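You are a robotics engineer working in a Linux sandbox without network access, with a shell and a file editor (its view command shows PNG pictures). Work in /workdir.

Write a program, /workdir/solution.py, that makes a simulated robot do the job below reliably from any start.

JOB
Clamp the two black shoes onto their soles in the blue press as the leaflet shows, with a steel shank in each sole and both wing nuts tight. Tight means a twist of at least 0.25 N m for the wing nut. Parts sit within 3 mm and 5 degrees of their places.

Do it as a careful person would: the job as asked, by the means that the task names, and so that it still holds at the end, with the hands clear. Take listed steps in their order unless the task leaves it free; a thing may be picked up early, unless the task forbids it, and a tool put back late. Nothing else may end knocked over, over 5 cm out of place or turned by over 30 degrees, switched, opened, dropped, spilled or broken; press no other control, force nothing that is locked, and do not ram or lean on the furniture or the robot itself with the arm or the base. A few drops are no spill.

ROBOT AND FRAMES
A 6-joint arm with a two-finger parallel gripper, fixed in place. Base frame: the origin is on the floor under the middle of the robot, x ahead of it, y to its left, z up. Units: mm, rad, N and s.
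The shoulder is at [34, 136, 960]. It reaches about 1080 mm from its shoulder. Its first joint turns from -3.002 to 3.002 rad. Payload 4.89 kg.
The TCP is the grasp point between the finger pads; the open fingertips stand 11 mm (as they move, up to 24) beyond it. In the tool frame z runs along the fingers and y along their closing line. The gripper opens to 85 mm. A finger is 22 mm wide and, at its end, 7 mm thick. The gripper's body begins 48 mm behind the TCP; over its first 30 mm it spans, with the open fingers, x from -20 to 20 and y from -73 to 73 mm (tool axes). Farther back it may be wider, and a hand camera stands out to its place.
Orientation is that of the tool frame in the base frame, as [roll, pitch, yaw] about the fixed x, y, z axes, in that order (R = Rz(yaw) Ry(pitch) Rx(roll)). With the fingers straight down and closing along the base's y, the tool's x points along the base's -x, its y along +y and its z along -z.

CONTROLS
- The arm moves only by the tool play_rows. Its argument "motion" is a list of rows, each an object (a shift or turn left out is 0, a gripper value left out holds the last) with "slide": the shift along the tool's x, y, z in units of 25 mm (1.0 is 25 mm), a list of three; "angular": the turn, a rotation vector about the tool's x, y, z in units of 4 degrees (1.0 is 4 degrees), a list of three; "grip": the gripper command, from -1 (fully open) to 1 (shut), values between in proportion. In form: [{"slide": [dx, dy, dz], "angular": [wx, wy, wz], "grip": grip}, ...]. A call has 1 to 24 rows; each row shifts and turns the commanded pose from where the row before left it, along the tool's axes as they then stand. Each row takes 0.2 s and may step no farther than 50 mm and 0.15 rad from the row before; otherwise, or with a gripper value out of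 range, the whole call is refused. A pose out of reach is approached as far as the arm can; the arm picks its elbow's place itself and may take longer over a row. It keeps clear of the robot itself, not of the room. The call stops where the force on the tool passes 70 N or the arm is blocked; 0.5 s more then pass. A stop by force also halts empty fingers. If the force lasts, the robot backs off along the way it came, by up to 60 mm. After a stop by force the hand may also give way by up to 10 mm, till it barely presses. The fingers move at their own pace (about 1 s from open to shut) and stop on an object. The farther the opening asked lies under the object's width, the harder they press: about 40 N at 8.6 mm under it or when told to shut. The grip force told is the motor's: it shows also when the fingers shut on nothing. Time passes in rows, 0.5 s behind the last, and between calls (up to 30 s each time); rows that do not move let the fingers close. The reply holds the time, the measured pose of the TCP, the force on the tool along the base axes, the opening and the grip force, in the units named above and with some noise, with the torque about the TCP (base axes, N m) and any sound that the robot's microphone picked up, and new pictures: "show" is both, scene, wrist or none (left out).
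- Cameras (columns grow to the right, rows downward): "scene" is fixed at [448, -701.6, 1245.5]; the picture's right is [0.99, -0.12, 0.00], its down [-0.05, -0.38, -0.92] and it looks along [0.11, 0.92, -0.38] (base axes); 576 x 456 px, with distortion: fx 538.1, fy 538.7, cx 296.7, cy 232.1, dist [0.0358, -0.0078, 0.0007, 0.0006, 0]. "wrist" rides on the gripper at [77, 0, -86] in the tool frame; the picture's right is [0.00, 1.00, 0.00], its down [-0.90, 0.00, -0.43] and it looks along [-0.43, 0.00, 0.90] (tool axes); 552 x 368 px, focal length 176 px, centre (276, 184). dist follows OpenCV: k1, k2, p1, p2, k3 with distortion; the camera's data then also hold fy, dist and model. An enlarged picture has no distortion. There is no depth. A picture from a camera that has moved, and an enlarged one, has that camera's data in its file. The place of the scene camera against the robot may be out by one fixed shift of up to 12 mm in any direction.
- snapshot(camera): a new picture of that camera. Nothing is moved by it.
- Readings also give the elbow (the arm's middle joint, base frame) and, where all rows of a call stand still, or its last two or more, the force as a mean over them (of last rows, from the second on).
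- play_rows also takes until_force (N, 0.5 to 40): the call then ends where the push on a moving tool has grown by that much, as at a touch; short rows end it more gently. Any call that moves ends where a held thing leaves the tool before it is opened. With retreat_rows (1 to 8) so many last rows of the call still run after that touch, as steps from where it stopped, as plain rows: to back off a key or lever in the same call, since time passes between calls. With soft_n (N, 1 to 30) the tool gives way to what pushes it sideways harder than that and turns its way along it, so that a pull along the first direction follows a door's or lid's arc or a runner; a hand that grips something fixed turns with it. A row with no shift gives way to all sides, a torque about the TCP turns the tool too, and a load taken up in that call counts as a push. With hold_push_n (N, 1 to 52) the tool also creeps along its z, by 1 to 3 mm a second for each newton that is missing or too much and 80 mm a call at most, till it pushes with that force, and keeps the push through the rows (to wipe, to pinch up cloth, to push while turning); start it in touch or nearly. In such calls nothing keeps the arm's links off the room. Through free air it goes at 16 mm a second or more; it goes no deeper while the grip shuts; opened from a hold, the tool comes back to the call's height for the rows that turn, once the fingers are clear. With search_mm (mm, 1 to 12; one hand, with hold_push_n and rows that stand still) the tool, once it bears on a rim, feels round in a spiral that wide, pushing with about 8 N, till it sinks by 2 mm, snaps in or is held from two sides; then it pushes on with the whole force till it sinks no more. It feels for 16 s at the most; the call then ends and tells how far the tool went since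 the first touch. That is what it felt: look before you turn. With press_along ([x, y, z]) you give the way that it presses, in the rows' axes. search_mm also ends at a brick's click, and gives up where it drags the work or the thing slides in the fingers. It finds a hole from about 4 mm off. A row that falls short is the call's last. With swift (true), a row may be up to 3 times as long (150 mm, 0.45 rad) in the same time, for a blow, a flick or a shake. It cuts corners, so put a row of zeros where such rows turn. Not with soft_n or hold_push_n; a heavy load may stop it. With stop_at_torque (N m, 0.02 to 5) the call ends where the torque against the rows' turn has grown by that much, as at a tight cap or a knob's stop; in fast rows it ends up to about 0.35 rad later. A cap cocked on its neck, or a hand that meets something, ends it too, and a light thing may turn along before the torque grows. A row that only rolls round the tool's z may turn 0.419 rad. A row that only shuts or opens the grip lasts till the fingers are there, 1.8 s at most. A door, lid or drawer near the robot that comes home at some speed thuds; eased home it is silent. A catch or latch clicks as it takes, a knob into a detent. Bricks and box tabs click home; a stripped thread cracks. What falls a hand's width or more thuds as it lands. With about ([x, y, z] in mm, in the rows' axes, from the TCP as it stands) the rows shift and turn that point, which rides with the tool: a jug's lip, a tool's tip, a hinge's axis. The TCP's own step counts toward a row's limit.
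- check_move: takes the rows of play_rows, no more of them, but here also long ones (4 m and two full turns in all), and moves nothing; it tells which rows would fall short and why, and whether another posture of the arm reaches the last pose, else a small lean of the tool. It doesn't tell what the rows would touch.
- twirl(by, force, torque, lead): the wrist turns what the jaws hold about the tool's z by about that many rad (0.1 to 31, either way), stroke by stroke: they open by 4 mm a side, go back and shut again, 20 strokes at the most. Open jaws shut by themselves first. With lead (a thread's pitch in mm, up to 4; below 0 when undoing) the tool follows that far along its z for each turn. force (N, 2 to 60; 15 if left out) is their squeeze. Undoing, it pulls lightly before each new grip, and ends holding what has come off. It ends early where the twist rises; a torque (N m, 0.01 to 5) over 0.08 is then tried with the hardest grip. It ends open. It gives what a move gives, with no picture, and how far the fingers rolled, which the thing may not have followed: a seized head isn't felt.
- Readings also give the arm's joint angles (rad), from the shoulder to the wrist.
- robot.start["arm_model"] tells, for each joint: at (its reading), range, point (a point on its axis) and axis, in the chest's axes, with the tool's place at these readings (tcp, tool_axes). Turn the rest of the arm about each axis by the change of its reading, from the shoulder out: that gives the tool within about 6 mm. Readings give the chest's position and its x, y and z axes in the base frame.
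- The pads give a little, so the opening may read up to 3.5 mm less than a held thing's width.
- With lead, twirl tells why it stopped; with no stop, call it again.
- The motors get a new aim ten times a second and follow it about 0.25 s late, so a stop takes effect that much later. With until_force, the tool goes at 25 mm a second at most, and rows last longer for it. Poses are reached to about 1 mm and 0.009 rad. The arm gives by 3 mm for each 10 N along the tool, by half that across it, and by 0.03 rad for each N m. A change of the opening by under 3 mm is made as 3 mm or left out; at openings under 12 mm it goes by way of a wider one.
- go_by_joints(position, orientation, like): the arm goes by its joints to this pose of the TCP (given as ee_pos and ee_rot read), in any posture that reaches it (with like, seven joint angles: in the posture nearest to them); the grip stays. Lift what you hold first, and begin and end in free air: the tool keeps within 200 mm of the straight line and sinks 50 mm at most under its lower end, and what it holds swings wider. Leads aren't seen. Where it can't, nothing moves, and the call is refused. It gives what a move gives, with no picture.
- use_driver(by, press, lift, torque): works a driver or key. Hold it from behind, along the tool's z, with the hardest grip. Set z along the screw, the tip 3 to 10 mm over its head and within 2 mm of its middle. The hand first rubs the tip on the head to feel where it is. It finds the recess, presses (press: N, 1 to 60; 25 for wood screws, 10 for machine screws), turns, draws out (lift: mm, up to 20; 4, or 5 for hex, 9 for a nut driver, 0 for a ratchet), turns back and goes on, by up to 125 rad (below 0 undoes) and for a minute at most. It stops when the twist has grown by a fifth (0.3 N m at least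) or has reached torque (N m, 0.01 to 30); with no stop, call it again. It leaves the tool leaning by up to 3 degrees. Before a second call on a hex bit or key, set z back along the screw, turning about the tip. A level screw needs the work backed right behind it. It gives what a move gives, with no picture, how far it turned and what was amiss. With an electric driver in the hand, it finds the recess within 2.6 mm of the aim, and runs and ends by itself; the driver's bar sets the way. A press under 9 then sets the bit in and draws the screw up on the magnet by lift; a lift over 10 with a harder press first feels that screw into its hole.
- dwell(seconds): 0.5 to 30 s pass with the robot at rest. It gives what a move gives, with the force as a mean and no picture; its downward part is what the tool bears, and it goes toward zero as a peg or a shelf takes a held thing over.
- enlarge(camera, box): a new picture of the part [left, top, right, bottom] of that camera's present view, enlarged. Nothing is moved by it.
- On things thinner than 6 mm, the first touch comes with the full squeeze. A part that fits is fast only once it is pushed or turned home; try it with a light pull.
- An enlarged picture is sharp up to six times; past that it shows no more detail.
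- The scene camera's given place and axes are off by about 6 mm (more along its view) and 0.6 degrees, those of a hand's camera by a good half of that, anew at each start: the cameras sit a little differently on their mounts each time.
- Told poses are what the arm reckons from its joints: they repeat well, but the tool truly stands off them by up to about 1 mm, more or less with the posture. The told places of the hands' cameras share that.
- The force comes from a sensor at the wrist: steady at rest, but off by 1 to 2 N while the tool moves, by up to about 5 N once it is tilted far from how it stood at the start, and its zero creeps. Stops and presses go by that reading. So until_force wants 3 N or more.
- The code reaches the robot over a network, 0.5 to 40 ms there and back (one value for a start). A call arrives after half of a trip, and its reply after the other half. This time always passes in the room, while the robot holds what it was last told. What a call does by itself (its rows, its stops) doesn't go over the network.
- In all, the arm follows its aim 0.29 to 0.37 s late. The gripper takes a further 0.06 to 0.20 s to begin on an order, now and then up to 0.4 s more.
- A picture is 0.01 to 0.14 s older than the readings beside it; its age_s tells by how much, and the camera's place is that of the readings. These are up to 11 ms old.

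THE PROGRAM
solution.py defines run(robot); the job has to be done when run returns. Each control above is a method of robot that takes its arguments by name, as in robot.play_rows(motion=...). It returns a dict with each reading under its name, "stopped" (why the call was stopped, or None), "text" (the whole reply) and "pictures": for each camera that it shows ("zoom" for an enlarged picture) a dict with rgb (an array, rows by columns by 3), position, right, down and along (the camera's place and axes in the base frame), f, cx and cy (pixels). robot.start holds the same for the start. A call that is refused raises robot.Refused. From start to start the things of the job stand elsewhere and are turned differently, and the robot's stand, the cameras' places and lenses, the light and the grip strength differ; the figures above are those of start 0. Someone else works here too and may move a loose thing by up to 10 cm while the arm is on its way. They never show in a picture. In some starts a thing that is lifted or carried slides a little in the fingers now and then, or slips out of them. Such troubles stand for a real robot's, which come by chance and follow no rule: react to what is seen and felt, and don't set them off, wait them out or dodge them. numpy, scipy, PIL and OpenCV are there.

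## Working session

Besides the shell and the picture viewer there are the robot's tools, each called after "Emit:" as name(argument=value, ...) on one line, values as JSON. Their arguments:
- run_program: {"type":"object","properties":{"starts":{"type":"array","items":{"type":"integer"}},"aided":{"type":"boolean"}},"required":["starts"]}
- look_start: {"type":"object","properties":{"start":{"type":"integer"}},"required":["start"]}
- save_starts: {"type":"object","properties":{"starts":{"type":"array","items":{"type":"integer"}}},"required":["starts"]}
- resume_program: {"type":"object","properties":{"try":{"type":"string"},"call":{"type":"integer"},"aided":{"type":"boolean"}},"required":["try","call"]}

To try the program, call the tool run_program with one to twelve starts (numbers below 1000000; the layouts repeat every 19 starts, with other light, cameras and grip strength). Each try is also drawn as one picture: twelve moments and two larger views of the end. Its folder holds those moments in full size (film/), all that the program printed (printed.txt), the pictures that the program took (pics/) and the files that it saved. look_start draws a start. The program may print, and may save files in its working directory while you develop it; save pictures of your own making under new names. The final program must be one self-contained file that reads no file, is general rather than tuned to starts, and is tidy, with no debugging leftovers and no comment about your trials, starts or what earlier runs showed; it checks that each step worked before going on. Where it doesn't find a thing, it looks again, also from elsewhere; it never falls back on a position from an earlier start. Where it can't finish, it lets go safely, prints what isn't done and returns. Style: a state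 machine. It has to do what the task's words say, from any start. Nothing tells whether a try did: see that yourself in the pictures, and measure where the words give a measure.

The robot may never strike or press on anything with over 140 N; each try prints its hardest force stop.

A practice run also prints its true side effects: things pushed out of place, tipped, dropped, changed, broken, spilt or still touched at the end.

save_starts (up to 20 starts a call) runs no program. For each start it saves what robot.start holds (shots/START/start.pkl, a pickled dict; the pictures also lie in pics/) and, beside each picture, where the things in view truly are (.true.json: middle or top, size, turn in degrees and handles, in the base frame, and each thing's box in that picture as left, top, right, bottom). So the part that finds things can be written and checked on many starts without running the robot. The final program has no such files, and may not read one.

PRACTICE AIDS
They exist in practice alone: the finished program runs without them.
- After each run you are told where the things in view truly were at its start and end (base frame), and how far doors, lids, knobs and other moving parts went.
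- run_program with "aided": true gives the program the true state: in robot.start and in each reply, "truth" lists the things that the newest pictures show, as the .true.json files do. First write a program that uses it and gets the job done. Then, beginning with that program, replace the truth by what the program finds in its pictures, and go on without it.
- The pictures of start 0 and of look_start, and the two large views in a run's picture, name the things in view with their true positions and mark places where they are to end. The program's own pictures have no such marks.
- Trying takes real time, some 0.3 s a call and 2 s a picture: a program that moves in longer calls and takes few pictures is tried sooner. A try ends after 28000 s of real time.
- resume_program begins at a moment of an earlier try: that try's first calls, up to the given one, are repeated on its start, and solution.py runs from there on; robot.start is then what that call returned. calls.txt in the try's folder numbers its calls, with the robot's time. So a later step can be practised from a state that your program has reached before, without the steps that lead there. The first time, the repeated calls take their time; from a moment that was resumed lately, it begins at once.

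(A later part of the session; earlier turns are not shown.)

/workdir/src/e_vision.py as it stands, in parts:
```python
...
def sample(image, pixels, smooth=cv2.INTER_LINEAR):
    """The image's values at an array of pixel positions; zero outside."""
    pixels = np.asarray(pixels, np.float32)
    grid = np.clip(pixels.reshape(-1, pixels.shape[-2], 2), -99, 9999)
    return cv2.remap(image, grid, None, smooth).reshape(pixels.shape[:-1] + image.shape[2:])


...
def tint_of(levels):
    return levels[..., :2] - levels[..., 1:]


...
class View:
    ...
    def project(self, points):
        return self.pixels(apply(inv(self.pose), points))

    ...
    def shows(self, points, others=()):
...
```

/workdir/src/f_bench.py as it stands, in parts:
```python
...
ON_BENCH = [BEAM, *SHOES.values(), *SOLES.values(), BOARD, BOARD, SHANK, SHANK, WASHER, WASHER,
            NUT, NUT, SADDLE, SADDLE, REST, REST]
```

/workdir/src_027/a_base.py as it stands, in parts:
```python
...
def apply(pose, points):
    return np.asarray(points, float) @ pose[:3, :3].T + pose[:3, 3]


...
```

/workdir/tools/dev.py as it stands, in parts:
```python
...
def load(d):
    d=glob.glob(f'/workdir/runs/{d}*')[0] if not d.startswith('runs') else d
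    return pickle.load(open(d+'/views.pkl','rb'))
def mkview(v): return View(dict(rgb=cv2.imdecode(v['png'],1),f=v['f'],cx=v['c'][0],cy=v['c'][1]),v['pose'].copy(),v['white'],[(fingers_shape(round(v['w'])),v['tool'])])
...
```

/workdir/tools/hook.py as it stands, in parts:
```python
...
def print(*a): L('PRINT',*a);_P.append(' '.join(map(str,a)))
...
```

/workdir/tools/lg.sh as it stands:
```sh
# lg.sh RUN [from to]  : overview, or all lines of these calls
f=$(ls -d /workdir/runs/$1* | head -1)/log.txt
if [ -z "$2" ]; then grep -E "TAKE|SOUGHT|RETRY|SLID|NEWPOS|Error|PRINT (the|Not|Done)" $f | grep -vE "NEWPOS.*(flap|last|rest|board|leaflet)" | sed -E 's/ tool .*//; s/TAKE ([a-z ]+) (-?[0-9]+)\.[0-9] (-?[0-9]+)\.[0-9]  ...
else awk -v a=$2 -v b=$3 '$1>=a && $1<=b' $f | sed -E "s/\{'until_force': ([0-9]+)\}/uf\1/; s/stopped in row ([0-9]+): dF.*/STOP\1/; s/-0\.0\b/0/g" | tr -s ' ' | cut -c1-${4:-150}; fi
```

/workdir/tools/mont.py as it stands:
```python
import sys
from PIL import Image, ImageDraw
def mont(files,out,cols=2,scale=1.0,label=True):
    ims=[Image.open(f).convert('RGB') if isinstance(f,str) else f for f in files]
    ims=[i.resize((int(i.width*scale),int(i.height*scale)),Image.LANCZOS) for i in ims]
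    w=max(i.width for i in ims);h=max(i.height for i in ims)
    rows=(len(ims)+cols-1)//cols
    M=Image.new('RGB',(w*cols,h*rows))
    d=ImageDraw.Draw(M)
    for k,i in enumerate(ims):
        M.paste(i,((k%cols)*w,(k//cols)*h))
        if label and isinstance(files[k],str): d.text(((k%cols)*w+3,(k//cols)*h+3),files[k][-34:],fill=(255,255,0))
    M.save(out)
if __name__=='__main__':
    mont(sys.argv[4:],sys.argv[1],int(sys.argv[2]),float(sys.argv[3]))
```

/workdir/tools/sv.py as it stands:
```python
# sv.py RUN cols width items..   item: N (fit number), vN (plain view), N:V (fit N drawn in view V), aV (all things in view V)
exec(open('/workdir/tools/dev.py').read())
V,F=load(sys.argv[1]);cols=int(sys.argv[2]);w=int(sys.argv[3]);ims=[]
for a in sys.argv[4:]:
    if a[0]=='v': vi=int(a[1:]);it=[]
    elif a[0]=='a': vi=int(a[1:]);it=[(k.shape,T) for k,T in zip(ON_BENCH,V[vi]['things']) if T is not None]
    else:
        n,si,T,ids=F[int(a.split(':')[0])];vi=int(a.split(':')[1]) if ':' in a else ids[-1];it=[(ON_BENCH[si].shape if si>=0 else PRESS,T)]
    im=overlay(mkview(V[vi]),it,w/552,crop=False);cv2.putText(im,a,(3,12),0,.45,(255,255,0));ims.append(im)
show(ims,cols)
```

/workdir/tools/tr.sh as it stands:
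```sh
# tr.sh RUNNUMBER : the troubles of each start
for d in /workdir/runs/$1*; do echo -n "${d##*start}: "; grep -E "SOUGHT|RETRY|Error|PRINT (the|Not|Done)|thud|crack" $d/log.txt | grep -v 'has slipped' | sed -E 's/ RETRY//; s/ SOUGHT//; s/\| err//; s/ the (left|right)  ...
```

Emit:
run_program(starts=[209,210,211,212,213,214,215,216,217,218], aided=true)

```text
start 209: the program ran to its end; ended at 1417 s after 980 calls; force stops 0; side effects: none; picture: runs/030_start209/film.png
truly, at the start (base frame, mm): left gum cup sole middle [341.0, 546.0, 746.0], turned 45.0 degrees; left black shoe without sole middle [306.0, 667.0, 777.0], turned 48.0 degrees; press saddle middle [204.0, 731.0, 752.0], turned -147.0 degrees; steel shank middle [130.0, 524.0, 759.0], turned -45.0 degrees; press washer middle [190.0, 465.0, 759.0], turned -45.0 degrees; right gum cup sole middle [709.0, 179.0, 746.0], turned 44.0 degrees; right black shoe without sole middle [786.0, 102.0, 777.0], turned 45.0 degrees; press saddle middle [786.0, -93.0, 756.0], turned 53.0 degrees; steel shank middle [585.0, 68.0, 759.0], turned -48.0 degrees; press washer middle [641.0, 5.0, 759.0], turned -48.0 degrees; press beam middle [335.0, 430.0, 749.0], turned 46.0 degrees; wing nut middle [66.0, 598.0, 751.0], turned -28.0 degrees; wing nut middle [699.0, 187.0, 757.0], turned 10.0 degrees; leaflet middle [638.0, 479.0, 873.0], turned -45.0 degrees
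truly, at the end (base frame, mm): left gum cup sole middle [443.0, 352.0, 768.0], turned 44.0 degrees; left black shoe without sole middle [442.0, 352.0, 806.0], turned 45.0 degrees; press saddle middle [440.0, 352.0, 828.0], turned 45.0 degrees; press washer middle [397.0, 367.0, 879.0], turned -33.0 degrees; right gum cup sole middle [513.0, 284.0, 768.0], turned 46.0 degrees; right black shoe without sole middle [512.0, 285.0, 806.0], turned 46.0 degrees; press saddle middle [512.0, 283.0, 828.0], turned 45.0 degrees; press washer middle [470.0, 440.0, 770.0], turned -132.0 degrees; press beam middle [463.0, 304.0, 868.0], turned -45.0 degrees; wing nut middle [66.0, 598.0, 751.0], turned -28.0 degrees; wing nut middle [647.0, 234.0, 751.0], turned 45.0 degrees; leaflet middle [638.0, 479.0, 873.0], turned -45.0 degrees; left hardware board middle [177.0, 478.0, 752.0], turned -45.0 degrees
truly, parts that move: heel end flap of the upper turns from 110 (shut) to 0 (open) degrees: -0 at the start, -0 to -0 on the way, -0 at the end; far heel flap of the upper turns from 110 (shut) to 0 (open) degrees: -0 at the start, -0 to -0 on the way, -0 at the end; near heel flap of the upper turns from 110 (shut) to 0 (open) degrees: -0 at the start, -0 to -0 on the way, -0 at the end
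17 Not done: the left washer is not in place; the right washer is not in place; the left wing nut is no

start 210: the program ran to its end; ended at 1470 s after 833 calls; force stops 0; side effects: none; picture: runs/030_start210/film.png
truly, at the start (base frame, mm): left gum cup sole middle [412.0, 617.0, 746.0], turned 45.0 degrees; left black shoe without sole middle [332.0, 682.0, 777.0], turned 47.0 degrees; press saddle middle [181.0, 693.0, 752.0], turned -142.0 degrees; steel shank middle [201.0, 595.0, 759.0], turned -45.0 degrees; press washer middle [261.0, 536.0, 759.0], turned -45.0 degrees; right gum cup sole middle [776.0, 253.0, 746.0], turned 45.0 degrees; right black shoe without sole middle [864.0, 189.0, 777.0], turned 49.0 degrees; press saddle middle [981.0, 79.0, 753.0], turned -143.0 degrees; steel shank middle [639.0, 125.0, 759.0], turned -44.0 degrees; press washer middle [700.0, 67.0, 759.0], turned -44.0 degrees; press beam middle [420.0, 509.0, 749.0], turned 45.0 degrees; wing nut middle [325.0, 522.0, 758.0], turned -89.0 degrees; wing nut middle [665.0, 205.0, 751.0], turned -105.0 degrees; right hardware board middle [687.0, 79.0, 752.0], turned -44.0 degrees
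truly, at the end (base frame, mm): left gum cup sole middle [514.0, 423.0, 768.0], turned 45.0 degrees; left black shoe without sole middle [513.0, 423.0, 806.0], turned 45.0 degrees; press saddle middle [511.0, 423.0, 828.0], turned 45.0 degrees; press washer middle [452.0, 457.0, 878.0], turned -45.0 degrees; right gum cup sole middle [583.0, 355.0, 768.0], turned 45.0 degrees; right black shoe without sole middle [582.0, 354.0, 806.0], turned 46.0 degrees; press saddle middle [582.0, 352.0, 828.0], turned 45.0 degrees; press washer middle [617.0, 293.0, 878.0], turned -8.0 degrees; press beam middle [534.0, 375.0, 868.0], turned -45.0 degrees; wing nut middle [452.0, 457.0, 891.0], turned -50.0 degrees; wing nut middle [616.0, 293.0, 891.0], turned -55.0 degrees; leaflet middle [709.0, 550.0, 873.0], turned -45.0 degrees; right hardware board middle [687.0, 79.0, 752.0], turned -44.0 degrees
truly, parts that move: far heel flap of the upper turns from 110 (shut) to 0 (open) degrees: -0 at the start, -0 to -0 on the way, -0 at the end; near heel flap of the upper turns from 110 (shut) to 0 (open) degrees: -0 at the start, -0 to -0 on the way, -0 at the end; heel end flap of the upper turns from 110 (shut) to 0 (open) degrees: -0 at the start, -0 to -0 on the way, -0 at the end
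7 Done.

start 211: the program ran to its end; ended at 1457 s after 844 calls; force stops 0; side effects: none; picture: runs/030_start211/film.png
truly, at the start (base frame, mm): left gum cup sole middle [270.0, 617.0, 746.0], turned 45.0 degrees; left black shoe without sole middle [200.0, 694.0, 777.0], turned 48.0 degrees; press saddle middle [76.0, 722.0, 752.0], turned -130.0 degrees; steel shank middle [58.0, 584.0, 759.0], turned -47.0 degrees; press washer middle [116.0, 522.0, 759.0], turned -47.0 degrees; right gum cup sole middle [634.0, 253.0, 746.0], turned 45.0 degrees; right black shoe without sole middle [702.0, 175.0, 777.0], turned 46.0 degrees; press saddle middle [709.0, -23.0, 752.0], turned 38.0 degrees; steel shank middle [484.0, 152.0, 759.0], turned -46.0 degrees; press washer middle [543.0, 91.0, 759.0], turned -46.0 degrees; press beam middle [278.0, 509.0, 749.0], turned 45.0 degrees; wing nut middle [251.0, 599.0, 757.0], turned 165.0 degrees; wing nut middle [633.0, 6.0, 751.0], turned -125.0 degrees; left hardware board middle [103.0, 535.0, 752.0], turned -47.0 degrees; left saddle rest middle [113.0, 729.0, 766.0], turned 45.0 degrees
truly, at the end (base frame, mm): left gum cup sole middle [372.0, 424.0, 768.0], turned 45.0 degrees; left black shoe without sole middle [373.0, 424.0, 806.0], turned 45.0 degrees; press saddle middle [372.0, 424.0, 828.0], turned 45.0 degrees; press washer middle [311.0, 457.0, 878.0], turned -76.0 degrees; right gum cup sole middle [442.0, 355.0, 768.0], turned 46.0 degrees; right black shoe without sole middle [441.0, 354.0, 806.0], turned 46.0 degrees; press saddle middle [441.0, 352.0, 828.0], turned 45.0 degrees; press washer middle [474.0, 293.0, 878.0], turned -9.0 degrees; press beam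 middle [393.0, 375.0, 868.0], turned -45.0 degrees; wing nut middle [311.0, 457.0, 891.0], turned 132.0 degrees; wing nut middle [475.0, 293.0, 891.0], turned -54.0 degrees; leaflet middle [567.0, 550.0, 873.0], turned -45.0 degrees; right hardware board middle [530.0, 104.0, 752.0], turned -46.0 degrees; right saddle rest middle [746.0, 95.0, 766.0], turned 45.0 degrees
truly, parts that move: far heel flap of the upper turns from 110 (shut) to 0 (open) degrees: -0 at the start, -0 to -0 on the way, -0 at the end; heel end flap of the upper turns from 110 (shut) to 0 (open) degrees: -0 at the start, -0 to -0 on the way, -0 at the end; near waist flap of the upper turns from 110 (shut) to 0 (open) degrees: -0 at the start, -0 to -0 on the way, -0 at the end; near heel flap of the upper turns from 110 (shut) to 0 (open) degrees: -0 at the start, -0 to -0 on the way, -0 at the end
10 Done.

start 212: the program ran to its end; ended at 1493 s after 854 calls; force stops 0; side effects: none; picture: runs/030_start212/film.png
truly, at the start (base frame, mm): left gum cup sole middle [278.0, 560.0, 746.0], turned 45.0 degrees; left black shoe without sole middle [207.0, 642.0, 777.0], turned 44.0 degrees; press saddle middle [54.0, 684.0, 752.0], turned -150.0 degrees; steel shank middle [60.0, 524.0, 759.0], turned -45.0 degrees; press washer middle [119.0, 465.0, 759.0], turned -45.0 degrees; right gum cup sole middle [634.0, 182.0, 746.0], turned 45.0 degrees; right black shoe without sole middle [709.0, 107.0, 777.0], turned 45.0 degrees; press saddle middle [788.0, 14.0, 759.0], turned -30.0 degrees; steel shank middle [502.0, 76.0, 759.0], turned -47.0 degrees; press washer middle [559.0, 15.0, 759.0], turned -47.0 degrees; press beam middle [278.0, 439.0,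 749.0], turned 45.0 degrees; wing nut middle [275.0, 549.0, 757.0], turned -170.0 degrees; wing nut middle [715.0, -96.0, 751.0], turned 92.0 degrees; left hardware board middle [106.0, 478.0, 752.0], turned -45.0 degrees; left saddle rest middle [113.0, 658.0, 766.0], turned 45.0 degrees
truly, at the end (base frame, mm): left gum cup sole middle [371.0, 354.0, 768.0], turned 45.0 degrees; left black shoe without sole middle [370.0, 354.0, 806.0], turned 46.0 degrees; press saddle middle [371.0, 353.0, 828.0], turned 45.0 degrees; press washer middle [311.0, 387.0, 879.0], turned -70.0 degrees; right gum cup sole middle [442.0, 284.0, 768.0], turned 46.0 degrees; right black shoe without sole middle [442.0, 284.0, 806.0], turned 46.0 degrees; press saddle middle [441.0, 282.0, 828.0], turned 45.0 degrees; press washer middle [475.0, 222.0, 879.0], turned -9.0 degrees; press beam middle [394.0, 303.0, 869.0], turned -45.0 degrees; wing nut middle [311.0, 386.0, 891.0], turned 22.0 degrees; wing nut middle [475.0, 222.0, 891.0], turned -162.0 degrees; leaflet middle [567.0, 479.0, 873.0], turned -45.0 degrees; right hardware board middle [547.0, 28.0, 752.0], turned -47.0 degrees; right saddle rest middle [746.0, 24.0, 766.0], turned 45.0 degrees
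truly, parts that move: far heel flap of the upper turns from 110 (shut) to 0 (open) degrees: -0 at the start, -0 to -0 on the way, -0 at the end; near heel flap of the upper turns from 110 (shut) to 0 (open) degrees: -0 at the start, -0 to -0 on the way, -0 at the end; heel end flap of the upper turns from 110 (shut) to 0 (open) degrees: -0 at the start, -0 to -0 on the way, -0 at the end
7 Done.

start 213: the program ran to its end; ended at 1562 s after 877 calls; force stops 0; side effects: none; picture: runs/030_start213/film.png
truly, at the start (base frame, mm): left gum cup sole middle [270.0, 546.0, 746.0], turned 45.0 degrees; left black shoe without sole middle [192.0, 618.0, 777.0], turned 43.0 degrees; press saddle middle [36.0, 701.0, 752.0], turned 41.0 degrees; steel shank middle [60.0, 524.0, 759.0], turned -45.0 degrees; press washer middle [119.0, 465.0, 759.0], turned -45.0 degrees; right gum cup sole middle [634.0, 182.0, 746.0], turned 45.0 degrees; right black shoe without sole middle [712.0, 112.0, 777.0], turned 41.0 degrees; press saddle middle [822.0, 61.0, 752.0], turned 53.0 degrees; steel shank middle [534.0, 45.0, 759.0], turned -45.0 degrees; press washer middle [593.0, -15.0, 759.0], turned -45.0 degrees; press beam middle [278.0, 439.0, 749.0], turned 45.0 degrees; wing nut middle [57.0, 453.0, 751.0], turned 159.0 degrees; wing nut middle [453.0, 86.0, 751.0], turned -11.0 degrees; left saddle rest middle [113.0, 658.0, 766.0], turned 45.0 degrees; left hardware board middle [106.0, 478.0, 752.0], turned -45.0 degrees; leaflet middle [567.0, 479.0, 873.0], turned -45.0 degrees
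truly, at the end (base frame, mm): left gum cup sole middle [372.0, 353.0, 768.0], turned 45.0 degrees; left black shoe without sole middle [372.0, 352.0, 806.0], turned 45.0 degrees; press saddle middle [371.0, 352.0, 828.0], turned 45.0 degrees; press washer middle [311.0, 386.0, 878.0], turned -66.0 degrees; right gum cup sole middle [442.0, 284.0, 768.0], turned 46.0 degrees; right black shoe without sole middle [442.0, 284.0, 806.0], turned 45.0 degrees; press saddle middle [442.0, 282.0, 828.0], turned 45.0 degrees; press washer middle [475.0, 222.0, 878.0], turned -6.0 degrees; press beam middle [393.0, 304.0, 868.0], turned -45.0 degrees; wing nut middle [311.0, 386.0, 891.0], turned 130.0 degrees; wing nut middle [475.0, 222.0, 891.0], turned 127.0 degrees; leaflet middle [567.0, 479.0, 873.0], turned -45.0 degrees; right hardware board middle [581.0, -2.0, 752.0], turned -45.0 degrees; right saddle rest middle [746.0, 24.0, 766.0], turned 45.0 degrees
truly, parts that move: far heel flap of the upper turns from 110 (shut) to 0 (open) degrees: -0 at the start, -0 to -0 on the way, -0 at the end; heel end flap of the upper turns from 110 (shut) to 0 (open) degrees: -0 at the start, -0 to -0 on the way, -0 at the end
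10 Done.

start 214: the program ran to its end; ended at 1180 s after 715 calls; force stops 0; side effects: none; picture: runs/030_start214/film.png
truly, at the start (base frame, mm): left gum cup sole middle [341.0, 758.0, 746.0], turned 45.0 degrees; left black shoe without sole middle [266.0, 833.0, 777.0], turned 45.0 degrees; press saddle middle [231.0, 950.0, 758.0], turned 5.0 degrees; steel shank middle [130.0, 736.0, 759.0], turned -45.0 degrees; press washer middle [190.0, 677.0, 759.0], turned -45.0 degrees; right gum cup sole middle [705.0, 394.0, 746.0], turned 45.0 degrees; right black shoe without sole middle [796.0, 331.0, 777.0], turned 46.0 degrees; press saddle middle [855.0, 223.0, 752.0], turned 34.0 degrees; steel shank middle [594.0, 243.0, 759.0], turned -44.0 degrees; press washer middle [654.0, 184.0, 759.0], turned -44.0 degrees; press beam middle [345.0, 642.0, 749.0], turned 46.0 degrees; wing nut middle [97.0, 885.0, 751.0], turned -152.0 degrees; wing nut middle [651.0, 454.0, 751.0], turned 98.0 degrees; left hardware board middle [177.0, 690.0, 752.0], turned -45.0 degrees
truly, at the end (base frame, mm): left gum cup sole middle [443.0, 564.0, 768.0], turned 45.0 degrees; left black shoe without sole middle [443.0, 564.0, 806.0], turned 45.0 degrees; press saddle middle [442.0, 565.0, 828.0], turned 45.0 degrees; press washer middle [190.0, 677.0, 759.0], turned -45.0 degrees; right gum cup sole middle [512.0, 496.0, 768.0], turned 46.0 degrees; right black shoe without sole middle [511.0, 496.0, 806.0], turned 46.0 degrees; press saddle middle [511.0, 495.0, 828.0], turned 46.0 degrees; press washer middle [654.0, 184.0, 759.0], turned -44.0 degrees; press beam middle [345.0, 642.0, 749.0], turned 46.0 degrees; wing nut middle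 [97.0, 885.0, 751.0], turned -152.0 degrees; wing nut middle [651.0, 454.0, 751.0], turned 98.0 degrees; leaflet middle [638.0, 691.0, 873.0], turned -45.0 degrees; right hardware board middle [641.0, 197.0, 752.0], turned -44.0 degrees; right saddle rest middle [817.0, 237.0, 766.0], turned 45.0 degrees
truly, parts that move: heel end flap of the upper turns from 110 (shut) to 0 (open) degrees: -0 at the start, -0 to -0 on the way, -0 at the end; far heel flap of the upper turns from 110 (shut) to 0 (open) degrees: -0 at the start, -0 to -0 on the way, -0 at the end
7 Not done: the right shoe is not in place; the left saddle is not in place; the right saddle is not i

start 215: the program ran to its end; ended at 1652 s after 933 calls; force stops 0; side effects: none; picture: runs/030_start215/film.png
truly, at the start (base frame, mm): left gum cup sole middle [199.0, 617.0, 746.0], turned 45.0 degrees; left black shoe without sole middle [129.0, 691.0, 777.0], turned 48.0 degrees; press saddle middle [10.0, 761.0, 757.0], turned -137.0 degrees; steel shank middle [-11.0, 595.0, 759.0], turned -45.0 degrees; press washer middle [48.0, 536.0, 759.0], turned -45.0 degrees; right gum cup sole middle [563.0, 253.0, 746.0], turned 45.0 degrees; right black shoe without sole middle [644.0, 188.0, 777.0], turned 44.0 degrees; press saddle middle [738.0, 121.0, 752.0], turned 77.0 degrees; steel shank middle [424.0, 134.0, 759.0], turned -45.0 degrees; press washer middle [483.0, 74.0, 759.0], turned -45.0 degrees; press beam middle [203.0, 505.0, 749.0], turned 46.0 degrees; wing nut middle [59.0, 454.0, 751.0], turned 129.0 degrees; wing nut middle [605.0, -23.0, 751.0], turned -20.0 degrees; right hardware board middle [470.0, 87.0, 752.0], turned -45.0 degrees;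 right saddle rest middle [676.0, 95.0, 766.0], turned 45.0 degrees; far heel flap of the upper middle [757.0, -68.0, 806.0], turned to -0.0 degrees (shut 110.0, open 0.0)
truly, at the end (base frame, mm): left gum cup sole middle [302.0, 423.0, 768.0], turned 45.0 degrees; left black shoe without sole middle [301.0, 423.0, 806.0], turned 45.0 degrees; press saddle middle [300.0, 422.0, 828.0], turned 45.0 degrees; press washer middle [240.0, 457.0, 878.0], turned -67.0 degrees; right gum cup sole middle [371.0, 355.0, 768.0], turned 45.0 degrees; right black shoe without sole middle [370.0, 354.0, 806.0], turned 45.0 degrees; press saddle middle [370.0, 353.0, 828.0], turned 45.0 degrees; press washer middle [405.0, 293.0, 878.0], turned -7.0 degrees; press beam middle [322.0, 375.0, 868.0], turned 135.0 degrees; wing nut middle [240.0, 457.0, 891.0], turned -50.0 degrees; wing nut middle [404.0, 293.0, 891.0], turned 126.0 degrees; leaflet middle [497.0, 550.0, 873.0], turned -45.0 degrees; right hardware board middle [470.0, 87.0, 752.0], turned -45.0 degrees; right saddle rest middle [676.0, 95.0, 766.0], turned 45.0 degrees
truly, parts that move: far heel flap of the upper turns from 110 (shut) to 0 (open) degrees: -0 at the start, -0 to -0 on the way, -0 at the end; near heel flap of the upper turns from 110 (shut) to 0 (open) degrees: -0 at the start, -0 to -0 on the way, -0 at the end; heel end flap of the upper turns from 110 (shut) to 0 (open) degrees: -0 at the start, -0 to -0 on the way, -0 at the end
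8 Done.

start 216: the program ran to its end; ended at 1504 s after 850 calls; force stops 0; side effects: none; picture: runs/030_start216/film.png
truly, at the start (base frame, mm): left gum cup sole middle [412.0, 687.0, 746.0], turned 45.0 degrees; left black shoe without sole middle [337.0, 762.0, 777.0], turned 45.0 degrees; press saddle middle [294.0, 863.0, 757.0], turned -141.0 degrees; steel shank middle [170.0, 699.0, 759.0], turned -44.0 degrees; press washer middle [231.0, 640.0, 759.0], turned -44.0 degrees; right gum cup sole middle [785.0, 326.0, 746.0], turned 45.0 degrees; right black shoe without sole middle [868.0, 256.0, 777.0], turned 45.0 degrees; press saddle middle [967.0, 216.0, 752.0], turned 44.0 degrees; steel shank middle [693.0, 172.0, 759.0], turned -48.0 degrees; press washer middle [750.0, 110.0, 759.0], turned -48.0 degrees; press beam middle [420.0, 580.0, 749.0], turned 45.0 degrees; wing nut middle [208.0, 874.0, 751.0], turned 107.0 degrees; wing nut middle [733.0, 382.0, 751.0], turned 132.0 degrees; right hardware board middle [738.0, 123.0, 752.0], turned -48.0 degrees
truly, at the end (base frame, mm): left gum cup sole middle [514.0, 495.0, 768.0], turned 45.0 degrees; left black shoe without sole middle [515.0, 496.0, 806.0], turned 45.0 degrees; press saddle middle [513.0, 495.0, 828.0], turned 45.0 degrees; press washer middle [452.0, 528.0, 878.0], turned -68.0 degrees; right gum cup sole middle [583.0, 425.0, 768.0], turned 45.0 degrees; right black shoe without sole middle [583.0, 425.0, 806.0], turned 46.0 degrees; press saddle middle [583.0, 423.0, 828.0], turned 45.0 degrees; press washer middle [617.0, 364.0, 878.0], turned -15.0 degrees; press beam middle [534.0, 446.0, 868.0], turned -45.0 degrees; wing nut middle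 [616.0, 364.0, 891.0], turned 130.0 degrees; wing nut middle [452.0, 528.0, 891.0], turned -50.0 degrees; leaflet middle [709.0, 620.0, 873.0], turned -45.0 degrees; right hardware board middle [738.0, 123.0, 752.0], turned -48.0 degrees; right saddle rest middle [888.0, 166.0, 766.0], turned 45.0 degrees
truly, parts that move: far heel flap of the upper turns from 110 (shut) to 0 (open) degrees: -0 at the start, -0 to -0 on the way, -0 at the end; heel end flap of the upper turns from 110 (shut) to 0 (open) degrees: -0 at the start, -0 to -0 on the way, -0 at the end
8 Done.

start 217: the program ran to its end; ended at 1528 s after 873 calls; force stops 0; side effects: none; picture: runs/030_start217/film.png
truly, at the start (base frame, mm): left gum cup sole middle [374.0, 593.0, 746.0], turned 45.0 degrees; left black shoe without sole middle [292.0, 653.0, 777.0], turned 45.0 degrees; press saddle middle [311.0, 827.0, 752.0], turned 24.0 degrees; steel shank middle [156.0, 560.0, 759.0], turned -48.0 degrees; press washer middle [212.0, 497.0, 759.0], turned -48.0 degrees; right gum cup sole middle [740.0, 217.0, 746.0], turned 45.0 degrees; right black shoe without sole middle [822.0, 143.0, 777.0], turned 44.0 degrees; press saddle middle [969.0, 82.0, 752.0], turned -134.0 degrees; steel shank middle [625.0, 100.0, 759.0], turned -45.0 degrees; press washer middle [685.0, 41.0, 759.0], turned -45.0 degrees; press beam middle [378.0, 475.0, 749.0], turned 46.0 degrees; wing nut middle [361.0, 568.0, 757.0], turned 3.0 degrees; wing nut middle [601.0, 205.0, 751.0], turned -17.0 degrees; left hardware board middle [200.0, 511.0, 752.0], turned -48.0 degrees; left saddle rest middle [219.0, 693.0, 766.0], turned 45.0 degrees
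truly, at the end (base frame, mm): left gum cup sole middle [478.0, 389.0, 768.0], turned 44.0 degrees; left black shoe without sole middle [478.0, 389.0, 806.0], turned 45.0 degrees; press saddle middle [477.0, 388.0, 828.0], turned 45.0 degrees; press washer middle [417.0, 422.0, 878.0], turned -48.0 degrees; right gum cup sole middle [547.0, 319.0, 768.0], turned 45.0 degrees; right black shoe without sole middle [547.0, 319.0, 806.0], turned 45.0 degrees; press saddle middle [546.0, 318.0, 828.0], turned 45.0 degrees; press washer middle [581.0, 257.0, 878.0], turned -7.0 degrees; press beam middle [499.0, 340.0, 868.0], turned -45.0 degrees; wing nut middle [417.0, 422.0, 891.0], turned 130.0 degrees; wing nut middle [581.0, 258.0, 891.0], turned 127.0 degrees; leaflet middle [673.0, 514.0, 873.0], turned -45.0 degrees; right hardware board middle [672.0, 53.0, 752.0], turned -45.0 degrees; right saddle rest middle [852.0, 60.0, 766.0], turned 45.0 degrees
truly, parts that move: far heel flap of the upper turns from 110 (shut) to 0 (open) degrees: -0 at the start, -0 to -0 on the way, -0 at the end; near heel flap of the upper turns from 110 (shut) to 0 (open) degrees: -0 at the start, -0 to -0 on the way, -0 at the end; heel end flap of the upper turns from 110 (shut) to 0 (open) degrees: -0 at the start, -0 to -0 on the way, -0 at the end
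8 Done.

start 218: the program ran to its end; ended at 928 s after 549 calls; force stops 0; side effects: none; picture: runs/030_start218/film.png
truly, at the start (base frame, mm): left gum cup sole middle [643.0, 349.0, 746.0], turned 2.0 degrees; left black shoe without sole middle [627.0, 451.0, 777.0], turned 0.0 degrees; press saddle middle [678.0, 564.0, 757.0], turned -16.0 degrees; steel shank middle [459.0, 495.0, 759.0], turned -92.0 degrees; press washer middle [456.0, 411.0, 759.0], turned -92.0 degrees; right gum cup sole middle [627.0, -170.0, 746.0], turned 0.0 degrees; right black shoe without sole middle [627.0, -276.0, 777.0], turned 0.0 degrees; press saddle middle [568.0, -417.0, 759.0], turned -111.0 degrees; steel shank middle [454.0, -174.0, 759.0], turned -92.0 degrees; press washer middle [451.0, -258.0, 759.0], turned -92.0 degrees; press beam middle [555.0, 265.0, 749.0], turned 0.0 degrees; wing nut middle [421.0, 55.0, 751.0], turned -90.0 degrees; wing nut middle [700.0, -166.0, 757.0], turned 70.0 degrees; left hardware board middle [457.0, 429.0, 752.0], turned -92.0 degrees
truly, at the end (base frame, mm): left gum cup sole middle [563.0, 137.0, 768.0], turned 0.0 degrees; left black shoe without sole middle [564.0, 136.0, 806.0], turned 0.0 degrees; press saddle middle [563.0, 137.0, 828.0], turned 0.0 degrees; press washer middle [456.0, 411.0, 759.0], turned -92.0 degrees; right gum cup sole middle [563.0, 38.0, 768.0], turned 1.0 degrees; right black shoe without sole middle [563.0, 38.0, 806.0], turned 0.0 degrees; press saddle middle [568.0, -417.0, 759.0], turned -111.0 degrees; press washer middle [451.0, -258.0, 759.0], turned -92.0 degrees; press beam middle [555.0, 265.0, 749.0], turned 0.0 degrees; wing nut middle [421.0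, 55.0, 751.0], turned -90.0 degrees; wing nut middle [622.0, -92.0, 751.0], turned 180.0 degrees; left saddle rest middle [604.0, 582.0, 766.0], turned -9.0 degrees; left hardware board middle [457.0, 429.0, 752.0], turned -92.0 degrees
truly, parts that move: far heel flap of the upper turns from 110 (shut) to 0 (open) degrees: -0 at the start, -0 to -0 on the way, -0 at the end; near heel flap of the upper turns from 110 (shut) to 0 (open) degrees: -0 at the start, -0 to -0 on the way, -0 at the end; heel end flap of the upper turns from 110 (shut) to 0 (open) degrees: -0 at the start, -0 to -0 on the way, -0 at the end
5 Not done: the right saddle is not in place; the beam is not in place; the left washer is not in plac
```

```bash
cd /workdir; cp -r src src_030; bash tools/tr.sh 030 | cut -c1-1500
```

```text
209: 102 sole is not where it should be;118 sole [ 65 -263 0] true ([144, -280, 7], 0) found 3 [-0.4 0.7 -0.1] 0.1 ;237 hand cannot stand where it should;++++++++559 saddle lies otherwise than expected;675 washer is not where it should be;689 washer [-20 116 138] true ([-20, 117, 140], 0) NOT FOUND;722 washer [-20 116 139] true ([-20, 117, 140], 0) NOT FOUND;755 washer [-20 117 139] true ([-20, 117, 140], 0) NOT FOUND;788 washer [-20 116 139] true ([-20, 117, 140], 0) NOT FOUND;954 thud;977 washer [-19 116 178] true ([-23, 92, 140], 0) NOT FOUND;980 Not done: left washer is not in place; right washer is not in place; left wing nut is not in pla;
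210: 784 0.69;810 0.68;830 0.83;833 Done.;
211: 414 saddle lies otherwise than expected;++799 0.57;823 0.54;841 0.74;844 Done.;
212: 807 0.58;833 0.53;851 0.60;854 Done.;
213: 174 fingers missed shank;292 something is in way to saddle;308 saddle [ 9 532 12] true ([9, 532, 13], 90) found 91 [-0.4 0.2 0.4] -0.3 ;316 something is in way to saddle;331 saddle [ 9 532 12] true ([8, 533, 13], 90) found 91 [0. 0.4 0.5] -0.2 ;828 0.62;854 0.52;874 0.77;877 Done.;
214: 152 shank [-91 352 83] true ([-100, 395, 20], 0) found 0 [-0.1 0.3 -0.4] -0.0 ;546 shoe is not where it should be;565 shoe [ 1 -50 29] true ([-1, -48, 67], 0) NOT FOUND;577 saddle [ -1 -48 117] true ([-2, -49, 89], 0) NOT FOUND;610 shoe [-127 -351 61] true ([-1, -48, 67], 0) NOT FOUND;622 saddle [ 15 -60 50] true ([-2, -49, 89], 0) NOT FOUND;655 shoe [ 10 -125 39] true ([-1, -48, 67], 0) NOT FOUND;667 saddle [ 3 -61 48] true ([-2, -49, 89], 0) NOT FOUND;700 shoe [-110 -358 51] true ([-1, -48, 67], 0) NOT FOUND;712 saddle [ 0 -59 48] true ([-2, -49, 89], 0) NOT FOUND;715 Not done: right shoe is not in place; left saddle is not in place; right saddle is not in place;;
215: 361 saddle [ 36 400 109] true ([13, 329, 12], 90) found 90 [-0.5 -0.5 -0.2] 0.1 ;654 wing nut [-151 242 0] true ([-150, 242, 11], 0) found 1 [-0.8 -0.3 -0.6] -0.3 ;884 0.59;910 0.54;930 0.68;933 Done.;
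216: 283 something is in way to saddle;299 saddle [100 338 13] true ([51, 355, 12], 90) found 89 [-0.2 0.3 0. ] -0.2 ;801 0.60;829 0.51;847 0.59;850 Done.;
217: 104 sole is not where it should be;120 sole [ 64 -258 0] true ([134, -262, 6], 0) found 0 [-0.1 0.7 0.7] -0.3 ;826 0.52;852 0.66;870 0.77;873 Done.;
218: 430 saddle is not where it should be;444 saddle [ 40 420 31] true ([46, 420, 16], 10) found 10 [-0.5 0.4 -0.9] -0.3 ;549 Not done: right saddle is not in place; beam is not in place; left washer is not in place; right;
```

```bash
cd /workdir && bash tools/lg.sh 030_start209 228 248 125 | grep -vE "PRINT|== (REC|CHE|SEA|CHO|FET)" | head -14; bash tools/lg.sh 030_start209 664 690 130 | grep -vE "PRINT|== "; bash tools/lg.sh 030_start209 700 800 130 | grep search
```

```text
228 play uf7 -59.0 -53.4 53.3 -0.1 -0.1 0.8 w 12.5 ff 36.0 F [-0.3 -1.7 1. ] M [0.19, -0.05, 0] 
229 play -59.0 -53.4 53.3 -0.1 -0.1 0.8 w 25.2 ff 0.0 F [-0.5 -1.3 0.9] M [0.2, -0.07, 0.02] 
235 play 8.7 77.5 185.1 0 0.3 0.0 w 85.2 ff 0.0 F [-0.1 -1.4 0.5] M [0.2, -0.03, -0.03] 
237 #95 settle shank v [51] -30.1 -53.3 26.6 0.0 0.0 0.7 s=0.83 | err [ 0.5 -0.1 0.1] -0.2 tilt 0
237 TAKE shoe 125.8 369.3 0.1 0.8 0 2.9 tool 120.4 371.2 36.4 0.9 28.0 3.8 w 53 cpu 70
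237 RETRY the hand cannot stand where it should
245 #97 settle shoe v [53] 125.8 368.4 0.3 0.0 0.0 2.9 s=0.66 | err [ 0.2 -0.1 0.2] 0 tilt 0
245 TAKE shoe 125.8 368.4 0.3 0.0 0.0 2.9 tool 120.3 370.8 36.6 0.0 28.0 3.4 w 53 cpu 70
245 RETRY the hand cannot stand where it should
665 #207 held 0.86 0.2 [0.6 0 -1.0 -0.2 0.8 0.0] washer v [149] -19.6 116.2 157.9 0.1 -0.2 0.2 s=0.84 | err [-0.6 -0.2 0.3] 0.0 ti
666 play uf7 -19.4 116.2 164.0 0.3 -0.2 0.4 w 26.4 ff 35.8 F [-0.1 -1.3 1.7] M [0.18, -0.01, 0.01] 
667 play -20.6 116.7 163.9 0.3 -0.2 0.4 w 39.1 ff 0.1 F [-0.3 -1.4 1. ] M [0.2, -0.04, -0.01] 
673 play 20.0 -14.4 217.4 0.0 0.1 -0.1 w 84.7 ff 0.0 F [-0.4 -0.4 1. ] M [0.08, -0.04, -0.01] 
675 #208 polish washer v [151] -19.7 116.5 138.5 0.5 -0.2 0 s=0.38 | err [ 0. -0.7 -0.1] 0 tilt 0
675 #209 settle washer v [151] -19.7 116.5 138.5 0.0 0 0.0 s=0.37 | err [ 0. -0.7 -0.1] 0.0 tilt 0
675 RETRY the washer is not where it should be
683 #210 search washer v [153] -19.8 116.5 138.6 -0.2 -0.2 0.0 s=0.58 | err [-0.1 -0.7 -0. ] 0 tilt 0
689 #211 search washer v [155] -20.0 116.4 138.8 -0.1 -0.1 0.0 s=0.51 | err [-0.2 -0.8 0.2] 0 tilt 0
689 SOUGHT washer [-20 116 138] true ([-20, 117, 140], 0) NOT FOUND
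710 #212 search washer v [162] -19.8 116.2 138.7 -0.2 -0.1 0.0 s=0.65 | err [-0. -0.9 0.1] 0 tilt 0
716 #213 search washer v [164] -19.8 116.1 138.9 -0.3 -0.2 0.0 s=0.64 | err [-0.1 -1. 0.3] 0 tilt 0
722 #214 search washer v [166] -19.7 116.6 138.4 -0.2 -0.4 0 s=0.50 | err [-0. -0.6 -0.2] 0 tilt 0
743 #215 search washer v [173] -19.9 116.6 139.0 -0.2 0.3 0 s=0.61 | err [-0.2 -0.6 0.4] 0.0 tilt 0
749 #216 search washer v [175] -19.5 116.6 138.1 -0.2 -0.3 0.0 s=0.59 | err [ 0.2 -0.6 -0.5] 0.0 tilt 0
755 #217 search washer v [177] -19.8 116.5 138.6 -0.1 -0.3 0.0 s=0.49 | err [-0.1 -0.7 -0. ] 0 tilt 0
776 #218 search washer v [184] -19.8 116.5 138.9 -0.5 -0.3 0.0 s=0.59 | err [-0.1 -0.7 0.3] 0.0 tilt 0
782 #219 search washer v [186] -19.8 116.7 138.2 -0.7 -0.7 0.0 s=0.60 | err [-0.1 -0.5 -0.4] 0.0 tilt 0
788 #220 search washer v [188] -19.7 116.7 138.2 0 -0.4 0.0 s=0.50 | err [-0. -0.5 -0.4] 0 tilt 0
```

```bash
cd /workdir && bash tools/lg.sh 030_start214 528 578 135 | grep -vE "PRINT|== "; echo; bash tools/lg.sh 030_start218 30 549 130 | grep -E "search saddle"
```

```text
528 #143 settle saddle v [118] -1.0 -48.2 87.2 0.0 0 0.7 s=0.78 | err [-0.2 -0.4 -1.5] -0.4 tilt 0
529 play 12.6 -48.2 198.4 0.1 0.1 0.7 w 36.5 ff 0.0 F [-0.1 0. -0.8] M [0.01, -0.02, -0.01] 
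530 play uf10 13.1 -48.6 151.6 0.1 0.1 0.7 w 36.5 ff 0.1 F [-0.1 -0. -0.5] M [0.01, -0.01, -0.01] 
532 #144 settle saddle v [119] -1.1 -48.2 87.2 0 0 0.6 s=0.79 | err [-0.3 -0.4 -1.4] -0.4 tilt 0
533 play uf6 13.0 -48.3 127.0 0.1 0.1 0.7 w 36.5 ff 0.1 F [-0.2 -0.2 -0.3] M [0.04, -0.05, -0.01] 
535 #145 settle saddle v [120] -1.1 -48.2 87.3 0 0 0.6 s=0.78 | err [-0.3 -0.4 -1.3] -0.5 tilt 0
536 play 13.0 -48.3 127.2 0 0.1 0.7 w 24.1 ff 20.1 F [-0.1 -0.3 -0.3] M [0.01, -0.03, -0.02] 
537 play 12.7 -48.2 157.1 0 0.0 0.7 w 0.0 ff 15.9 F [-0.1 -0.4 -0.5] M [0.05, 0.01, -0.02] stopped in row 4: the held thing left the to
538 RETRY the saddle has slipped out of the fingers
544 play 40.3 79.9 184.2 0.2 0.2 0.1 w 84.7 ff 0.0 F [-0.1 -0.4 -0.6] M [0.08, -0.04, -0.01] 
546 #146 polish shoe v [122] -1.6 -48.8 29.7 -0.5 0.4 0.8 s=0.34 | err [-0.5 -0.1 0.5] -0.3 tilt 0
546 #147 settle shoe v [122] -1.4 -48.4 29.7 0 0.0 0.8 s=0.33 | err [-0.5 -0.1 0.5] -0.3 tilt 0
546 RETRY the shoe is not where it should be
553 #149 settle saddle v [124] -1.0 49.7 87.8 0.0 0.0 -0.3 s=0.74 | err [-0.1 -0.1 -0.8] -0.4 tilt 0
559 #150 search shoe v [126] -102.3 -215.7 64.2 122.9 0.3 -97.7 s=0.35 | err [-132.9 -163.6 -22.6] -98.7 tilt 0
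565 #151 search shoe v [128] -157.9 -251.1 58.7 102.0 11.0 90.7 s=0.27 | err [-120.3 -204.1 -15.2] 89.7 tilt 0
565 SOUGHT shoe [ 1 -50 29] true ([-1, -48, 67], 0) NOT FOUND
571 #152 search saddle v [130] -3.9 -71.8 40.0 -15.3 0.8 0.6 s=0.45 | err [ -2.4 -23.3 -48.6] -0.5 tilt 0
577 #153 search saddle v [132] -12.8 -21.3 36.9 -1.1 0 0.6 s=0.34 | err [-11.3 27.3 -51.7] -0.5 tilt 0
577 SOUGHT saddle [ -1 -48 117] true ([-2, -49, 89], 0) NOT FOUND

 36 #13 search saddle v [6] 114.0 476.3 17.2 91.6 3.0 -15.7 s=0.80 | err [-0.6 -0.2 0.3] 0.2 tilt 90
 36 #13 search saddle v [6] None s=0.00 
318 #108 search saddle v [69] None s=0.00 
339 #108 search saddle v [76] None s=0.00 
360 #108 search saddle v [83] None s=0.00 
438 #127 search saddle v [100] 45.1 420.4 15.6 0 -10.5 -0.3 s=0.87 | err [-0.6 -0. -0.3] -0.3 tilt 10
444 #128 search saddle v [102] 45.2 420.8 15.0 0.5 -10.4 -0.3 s=0.85 | err [-0.5 0.4 -0.9] -0.3 tilt 10
504 #139 search saddle v [118] None s=0.00 
525 #139 search saddle v [125] None s=0.00 
546 #139 search saddle v [132] None s=0.00 
```

```bash
cd /workdir && bash tools/lg.sh 030_start214 60 528 135 | grep -E "settle (sole|shoe) v \[[0-9]+\] -?[0-3]\." ; bash tools/lg.sh 030_start214 500 522 135 | grep -vE "PRINT|== "; python3 tools/sv.py 030_start209 3 400 v150 v151 209 v154 v155 211; grep -h "settle washer" runs/030*/log.txt | grep " 13[789]\." | sed -E 's/.*s=([0-9.]+).*/\1/' | tr '\n' ' '
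```

```text
 75 #25 settle sole v [14] -0.8 49.2 22.9 0.0 0.0 -0.3 s=0.77 | err [-0.6 -0.5 0. ] -0.4 tilt 0
110 #34 settle sole v [22] 0.4 -49.6 22.6 0 0.0 0.8 s=0.81 | err [-0.2 0.2 -0.3] -0.3 tilt 0
135 #41 settle sole v [28] 0.4 -49.6 22.8 0 0 0.8 s=0.81 | err [-0.2 0.3 -0.1] -0.3 tilt 0
140 #43 settle sole v [30] -0.3 49.1 23.0 0.0 0 -0.3 s=0.85 | err [-0.1 -0.5 0.1] -0.3 tilt 0
258 #72 settle shoe v [58] 0.7 47.0 31.4 -2.9 -0.7 -1.1 s=0.64 | err [ 0.5 -0.7 0.2] -0.2 tilt 3
261 #74 settle shoe v [59] 0.5 46.2 31.0 -4.0 -1.0 -0.8 s=0.74 | err [ 0.2 -0.7 -0.3] 0.1 tilt 3
265 #75 settle shoe v [60] 1.0 46.4 31.0 -3.7 -1.4 -0.8 s=0.72 | err [ 0.4 -0.7 -0.3] 0.1 tilt 3
268 #76 settle shoe v [61] 1.0 46.9 31.1 -3.2 -1.4 -0.9 s=0.73 | err [ 0.4 -0.5 -0.2] 0.1 tilt 3
293 #81 settle shoe v [66] -0.2 49.2 28.9 0.0 0.0 -0.1 s=0.66 | err [ 0.7 0.3 -0.3] -0.2 tilt 0
335 #91 settle shoe v [75] 0.9 -50.2 28.8 0 0.0 0.5 s=0.60 | err [ 0.3 -0.5 -0.5] 0.4 tilt 0
500 #136 held 0.84 0.1 [0.1 0.0 -0.1 0 -0.1 0] saddle v [113] -0.9 -50.5 137.3 -0.1 -0.1 -0.2 s=0.83 | err [-0.1 0.2 -1.4] -0.3 tilt 0
501 play uf10 13.3 -50.1 152.8 0.0 0.0 -0.1 w 24.1 ff 20.1 F [-0.3 -0.1 -1. ] M [0.03, -0.03, 0] 
511 #137 held 0.81 0.1 [0.1 0.0 -0.1 0 0 0] saddle v [114] -1.1 -50.7 109.6 0.0 -0.1 -0.2 s=0.79 | err [ 0.4 -0.7 -1.1] -0.3 tilt 0
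512 play uf7 13.3 -49.9 132.8 0.1 -0.1 -0.1 w 24.1 ff 19.8 F [ 0.8 -0.1 -0.8] M [-0.02, -0.13, -0.01] STOP11
513 NEWPOS right black shoe without sole [ -0.8 -47.8 65.7] 1 0
513 play {'hold_push_n': 8, 'search_mm': 4, 'press_along': [0.0019653165531396412, -0.0015960071355699587, 0.999996795140899]} 12.8 -47
514 play 12.7 -47.5 124.7 -0.5 0.3 0.7 w 36.0 ff 0.0 F [-0.3 0. -0.2] M [0.02, -0.04, -0.01] 
520 play 39.1 79.3 184.9 0.1 0.1 0.2 w 84.7 ff 0.0 F [-0.2 -0.7 -0.6] M [0.08, -0.05, -0.02] 
522 #139 settle saddle v [116] -1.1 -48.5 87.9 0.0 0.0 0.8 s=0.68 | err [-0.3 -0.7 -0.7] -0.3 tilt 0
522 TAKE saddle -1.1 -48.5 87.9 0.0 0.0 0.8 tool 12.9 -48.3 128.3 0.0 0.0 0.8 w 23.8 cpu 92
0.37 0.46 0.71 0.71 0.68 0.72 0.73 0.50 0.42 0.72 0.73 0.67 0.62 0.73 0.72 0.75 0.72 0.71 0.68 
```

View /workdir/v/a.png

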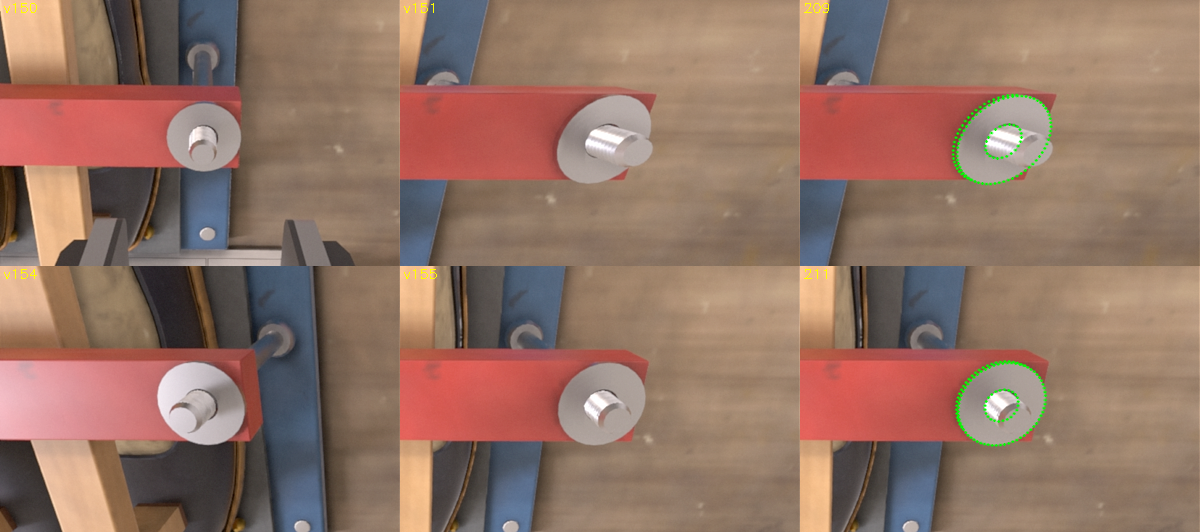

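```bash
cd /workdir && cat > /tmp/t.py <<'E'
exec(open('/workdir/tools/dev.py').read())
for d in sorted(glob.glob('runs/030*'))+sorted(glob.glob('runs/026*')):
    try: V,F=load(d)
    except Exception: continue
    out={}
    for n,si,T,ids in F:
        if n in('washer','shank') and ids:
            key=n[0]+('B' if 136<T[2,3]<141 and abs(T[0,3]+20)<3 else 'b' if 15<T[2,3]<21 and T[0,3]<-90 and abs(T[1,3])>200 else 'S' if abs(T[0,3]+30)<3 and T[2,3]<28 else '')
            if len(key)<2: continue
            for i in ids[-2:]:
                v=mkview(V[i]);sk=apply(T,ON_BENCH[si].shape.skin);sh=v.shows(sk)
                if sh.sum()>10: out.setdefault(key,[]).append(np.median(tint_of(sample(v.levels,v.project(sk[sh]))),0)-v.white)
    print(d[-3:],(V[0]['white']*100).round().astype(int),*[f'{k}{(np.median(o,0)*100).round().astype(int)}' for k,o in sorted(out.items())])
E
python3 /tmp/t.py | tr -s ' '
```

```text
209 [8 5] sS[ 0 -2] sb[-1 -4] wB[ 1 -2] wb[ 0 -2]
210 [3 3] sS[-2 -4] sb[-1 -5] wB[-2 -5] wb[-2 -6]
211 [-5 -3] sS[ 0 -2] sb[ 0 -2] wB[ 0 -1] wb[1 0]
212 [5 4] sS[-1 -5] sb[-1 -5] wB[-1 -5] wb[-1 -5]
213 [-1 2] sS[-1 -3] sb[-1 -4] wB[-1 -3] wb[ 0 -2]
214 [3 7] sS[-1 -4] sb[-2 -5] wb[-1 -5]
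215 [2 0] sS[-2 -6] sb[-2 -6] wB[-2 -6] wb[-2 -6]
216 [5 6] sS[-2 -6] sb[-2 -6] wB[-2 -6] wb[-2 -7]
217 [4 6] sS[-3 -8] sb[-2 -7] wB[-3 -8] wb[-3 -8]
218 [-1 1] sS[-2 -6] sb[-2 -5] wb[-2 -6]
100 [0 2] sS[-1 -4] sb[-2 -5] wB[-2 -3] wb[-1 -3]
101 [0 2] sS[-2 -5] sb[-1 -4] wb[-2 -6]
102 [ 4 11] sS[-2 -5] sb[-2 -4] wb[-2 -6]
103 [-2 2] sS[-2 -5] sb[-2 -6] wB[-2 -6] wb[-2 -7]
104 [3 3] sS[ 0 -3] sb[-2 -4] wB[-1 -3] wb[-1 -2]
105 [ 8 14] sS[-1 -6] sb[-1 -6] wB[-2 -6] wb[-2 -8]
108 [8 9] sS[-3 -7] sb[-2 -6] wB[-3 -7] wb[-2 -8]
t95 [4 8] sS[-1 -5] sb[-1 -5] wb[-1 -7]
t97 [ 5 10] sS[-2 -6] sb[-1 -6] wB[-2 -6] wb[-2 -8]
t98 [3 3] sS[-2 -6] sb[-2 -6] wb[-2 -7]
t99 [0 2] sS[-1 -3] sb[-1 -4] wB[-1 -3] wb[-1 -2]
```

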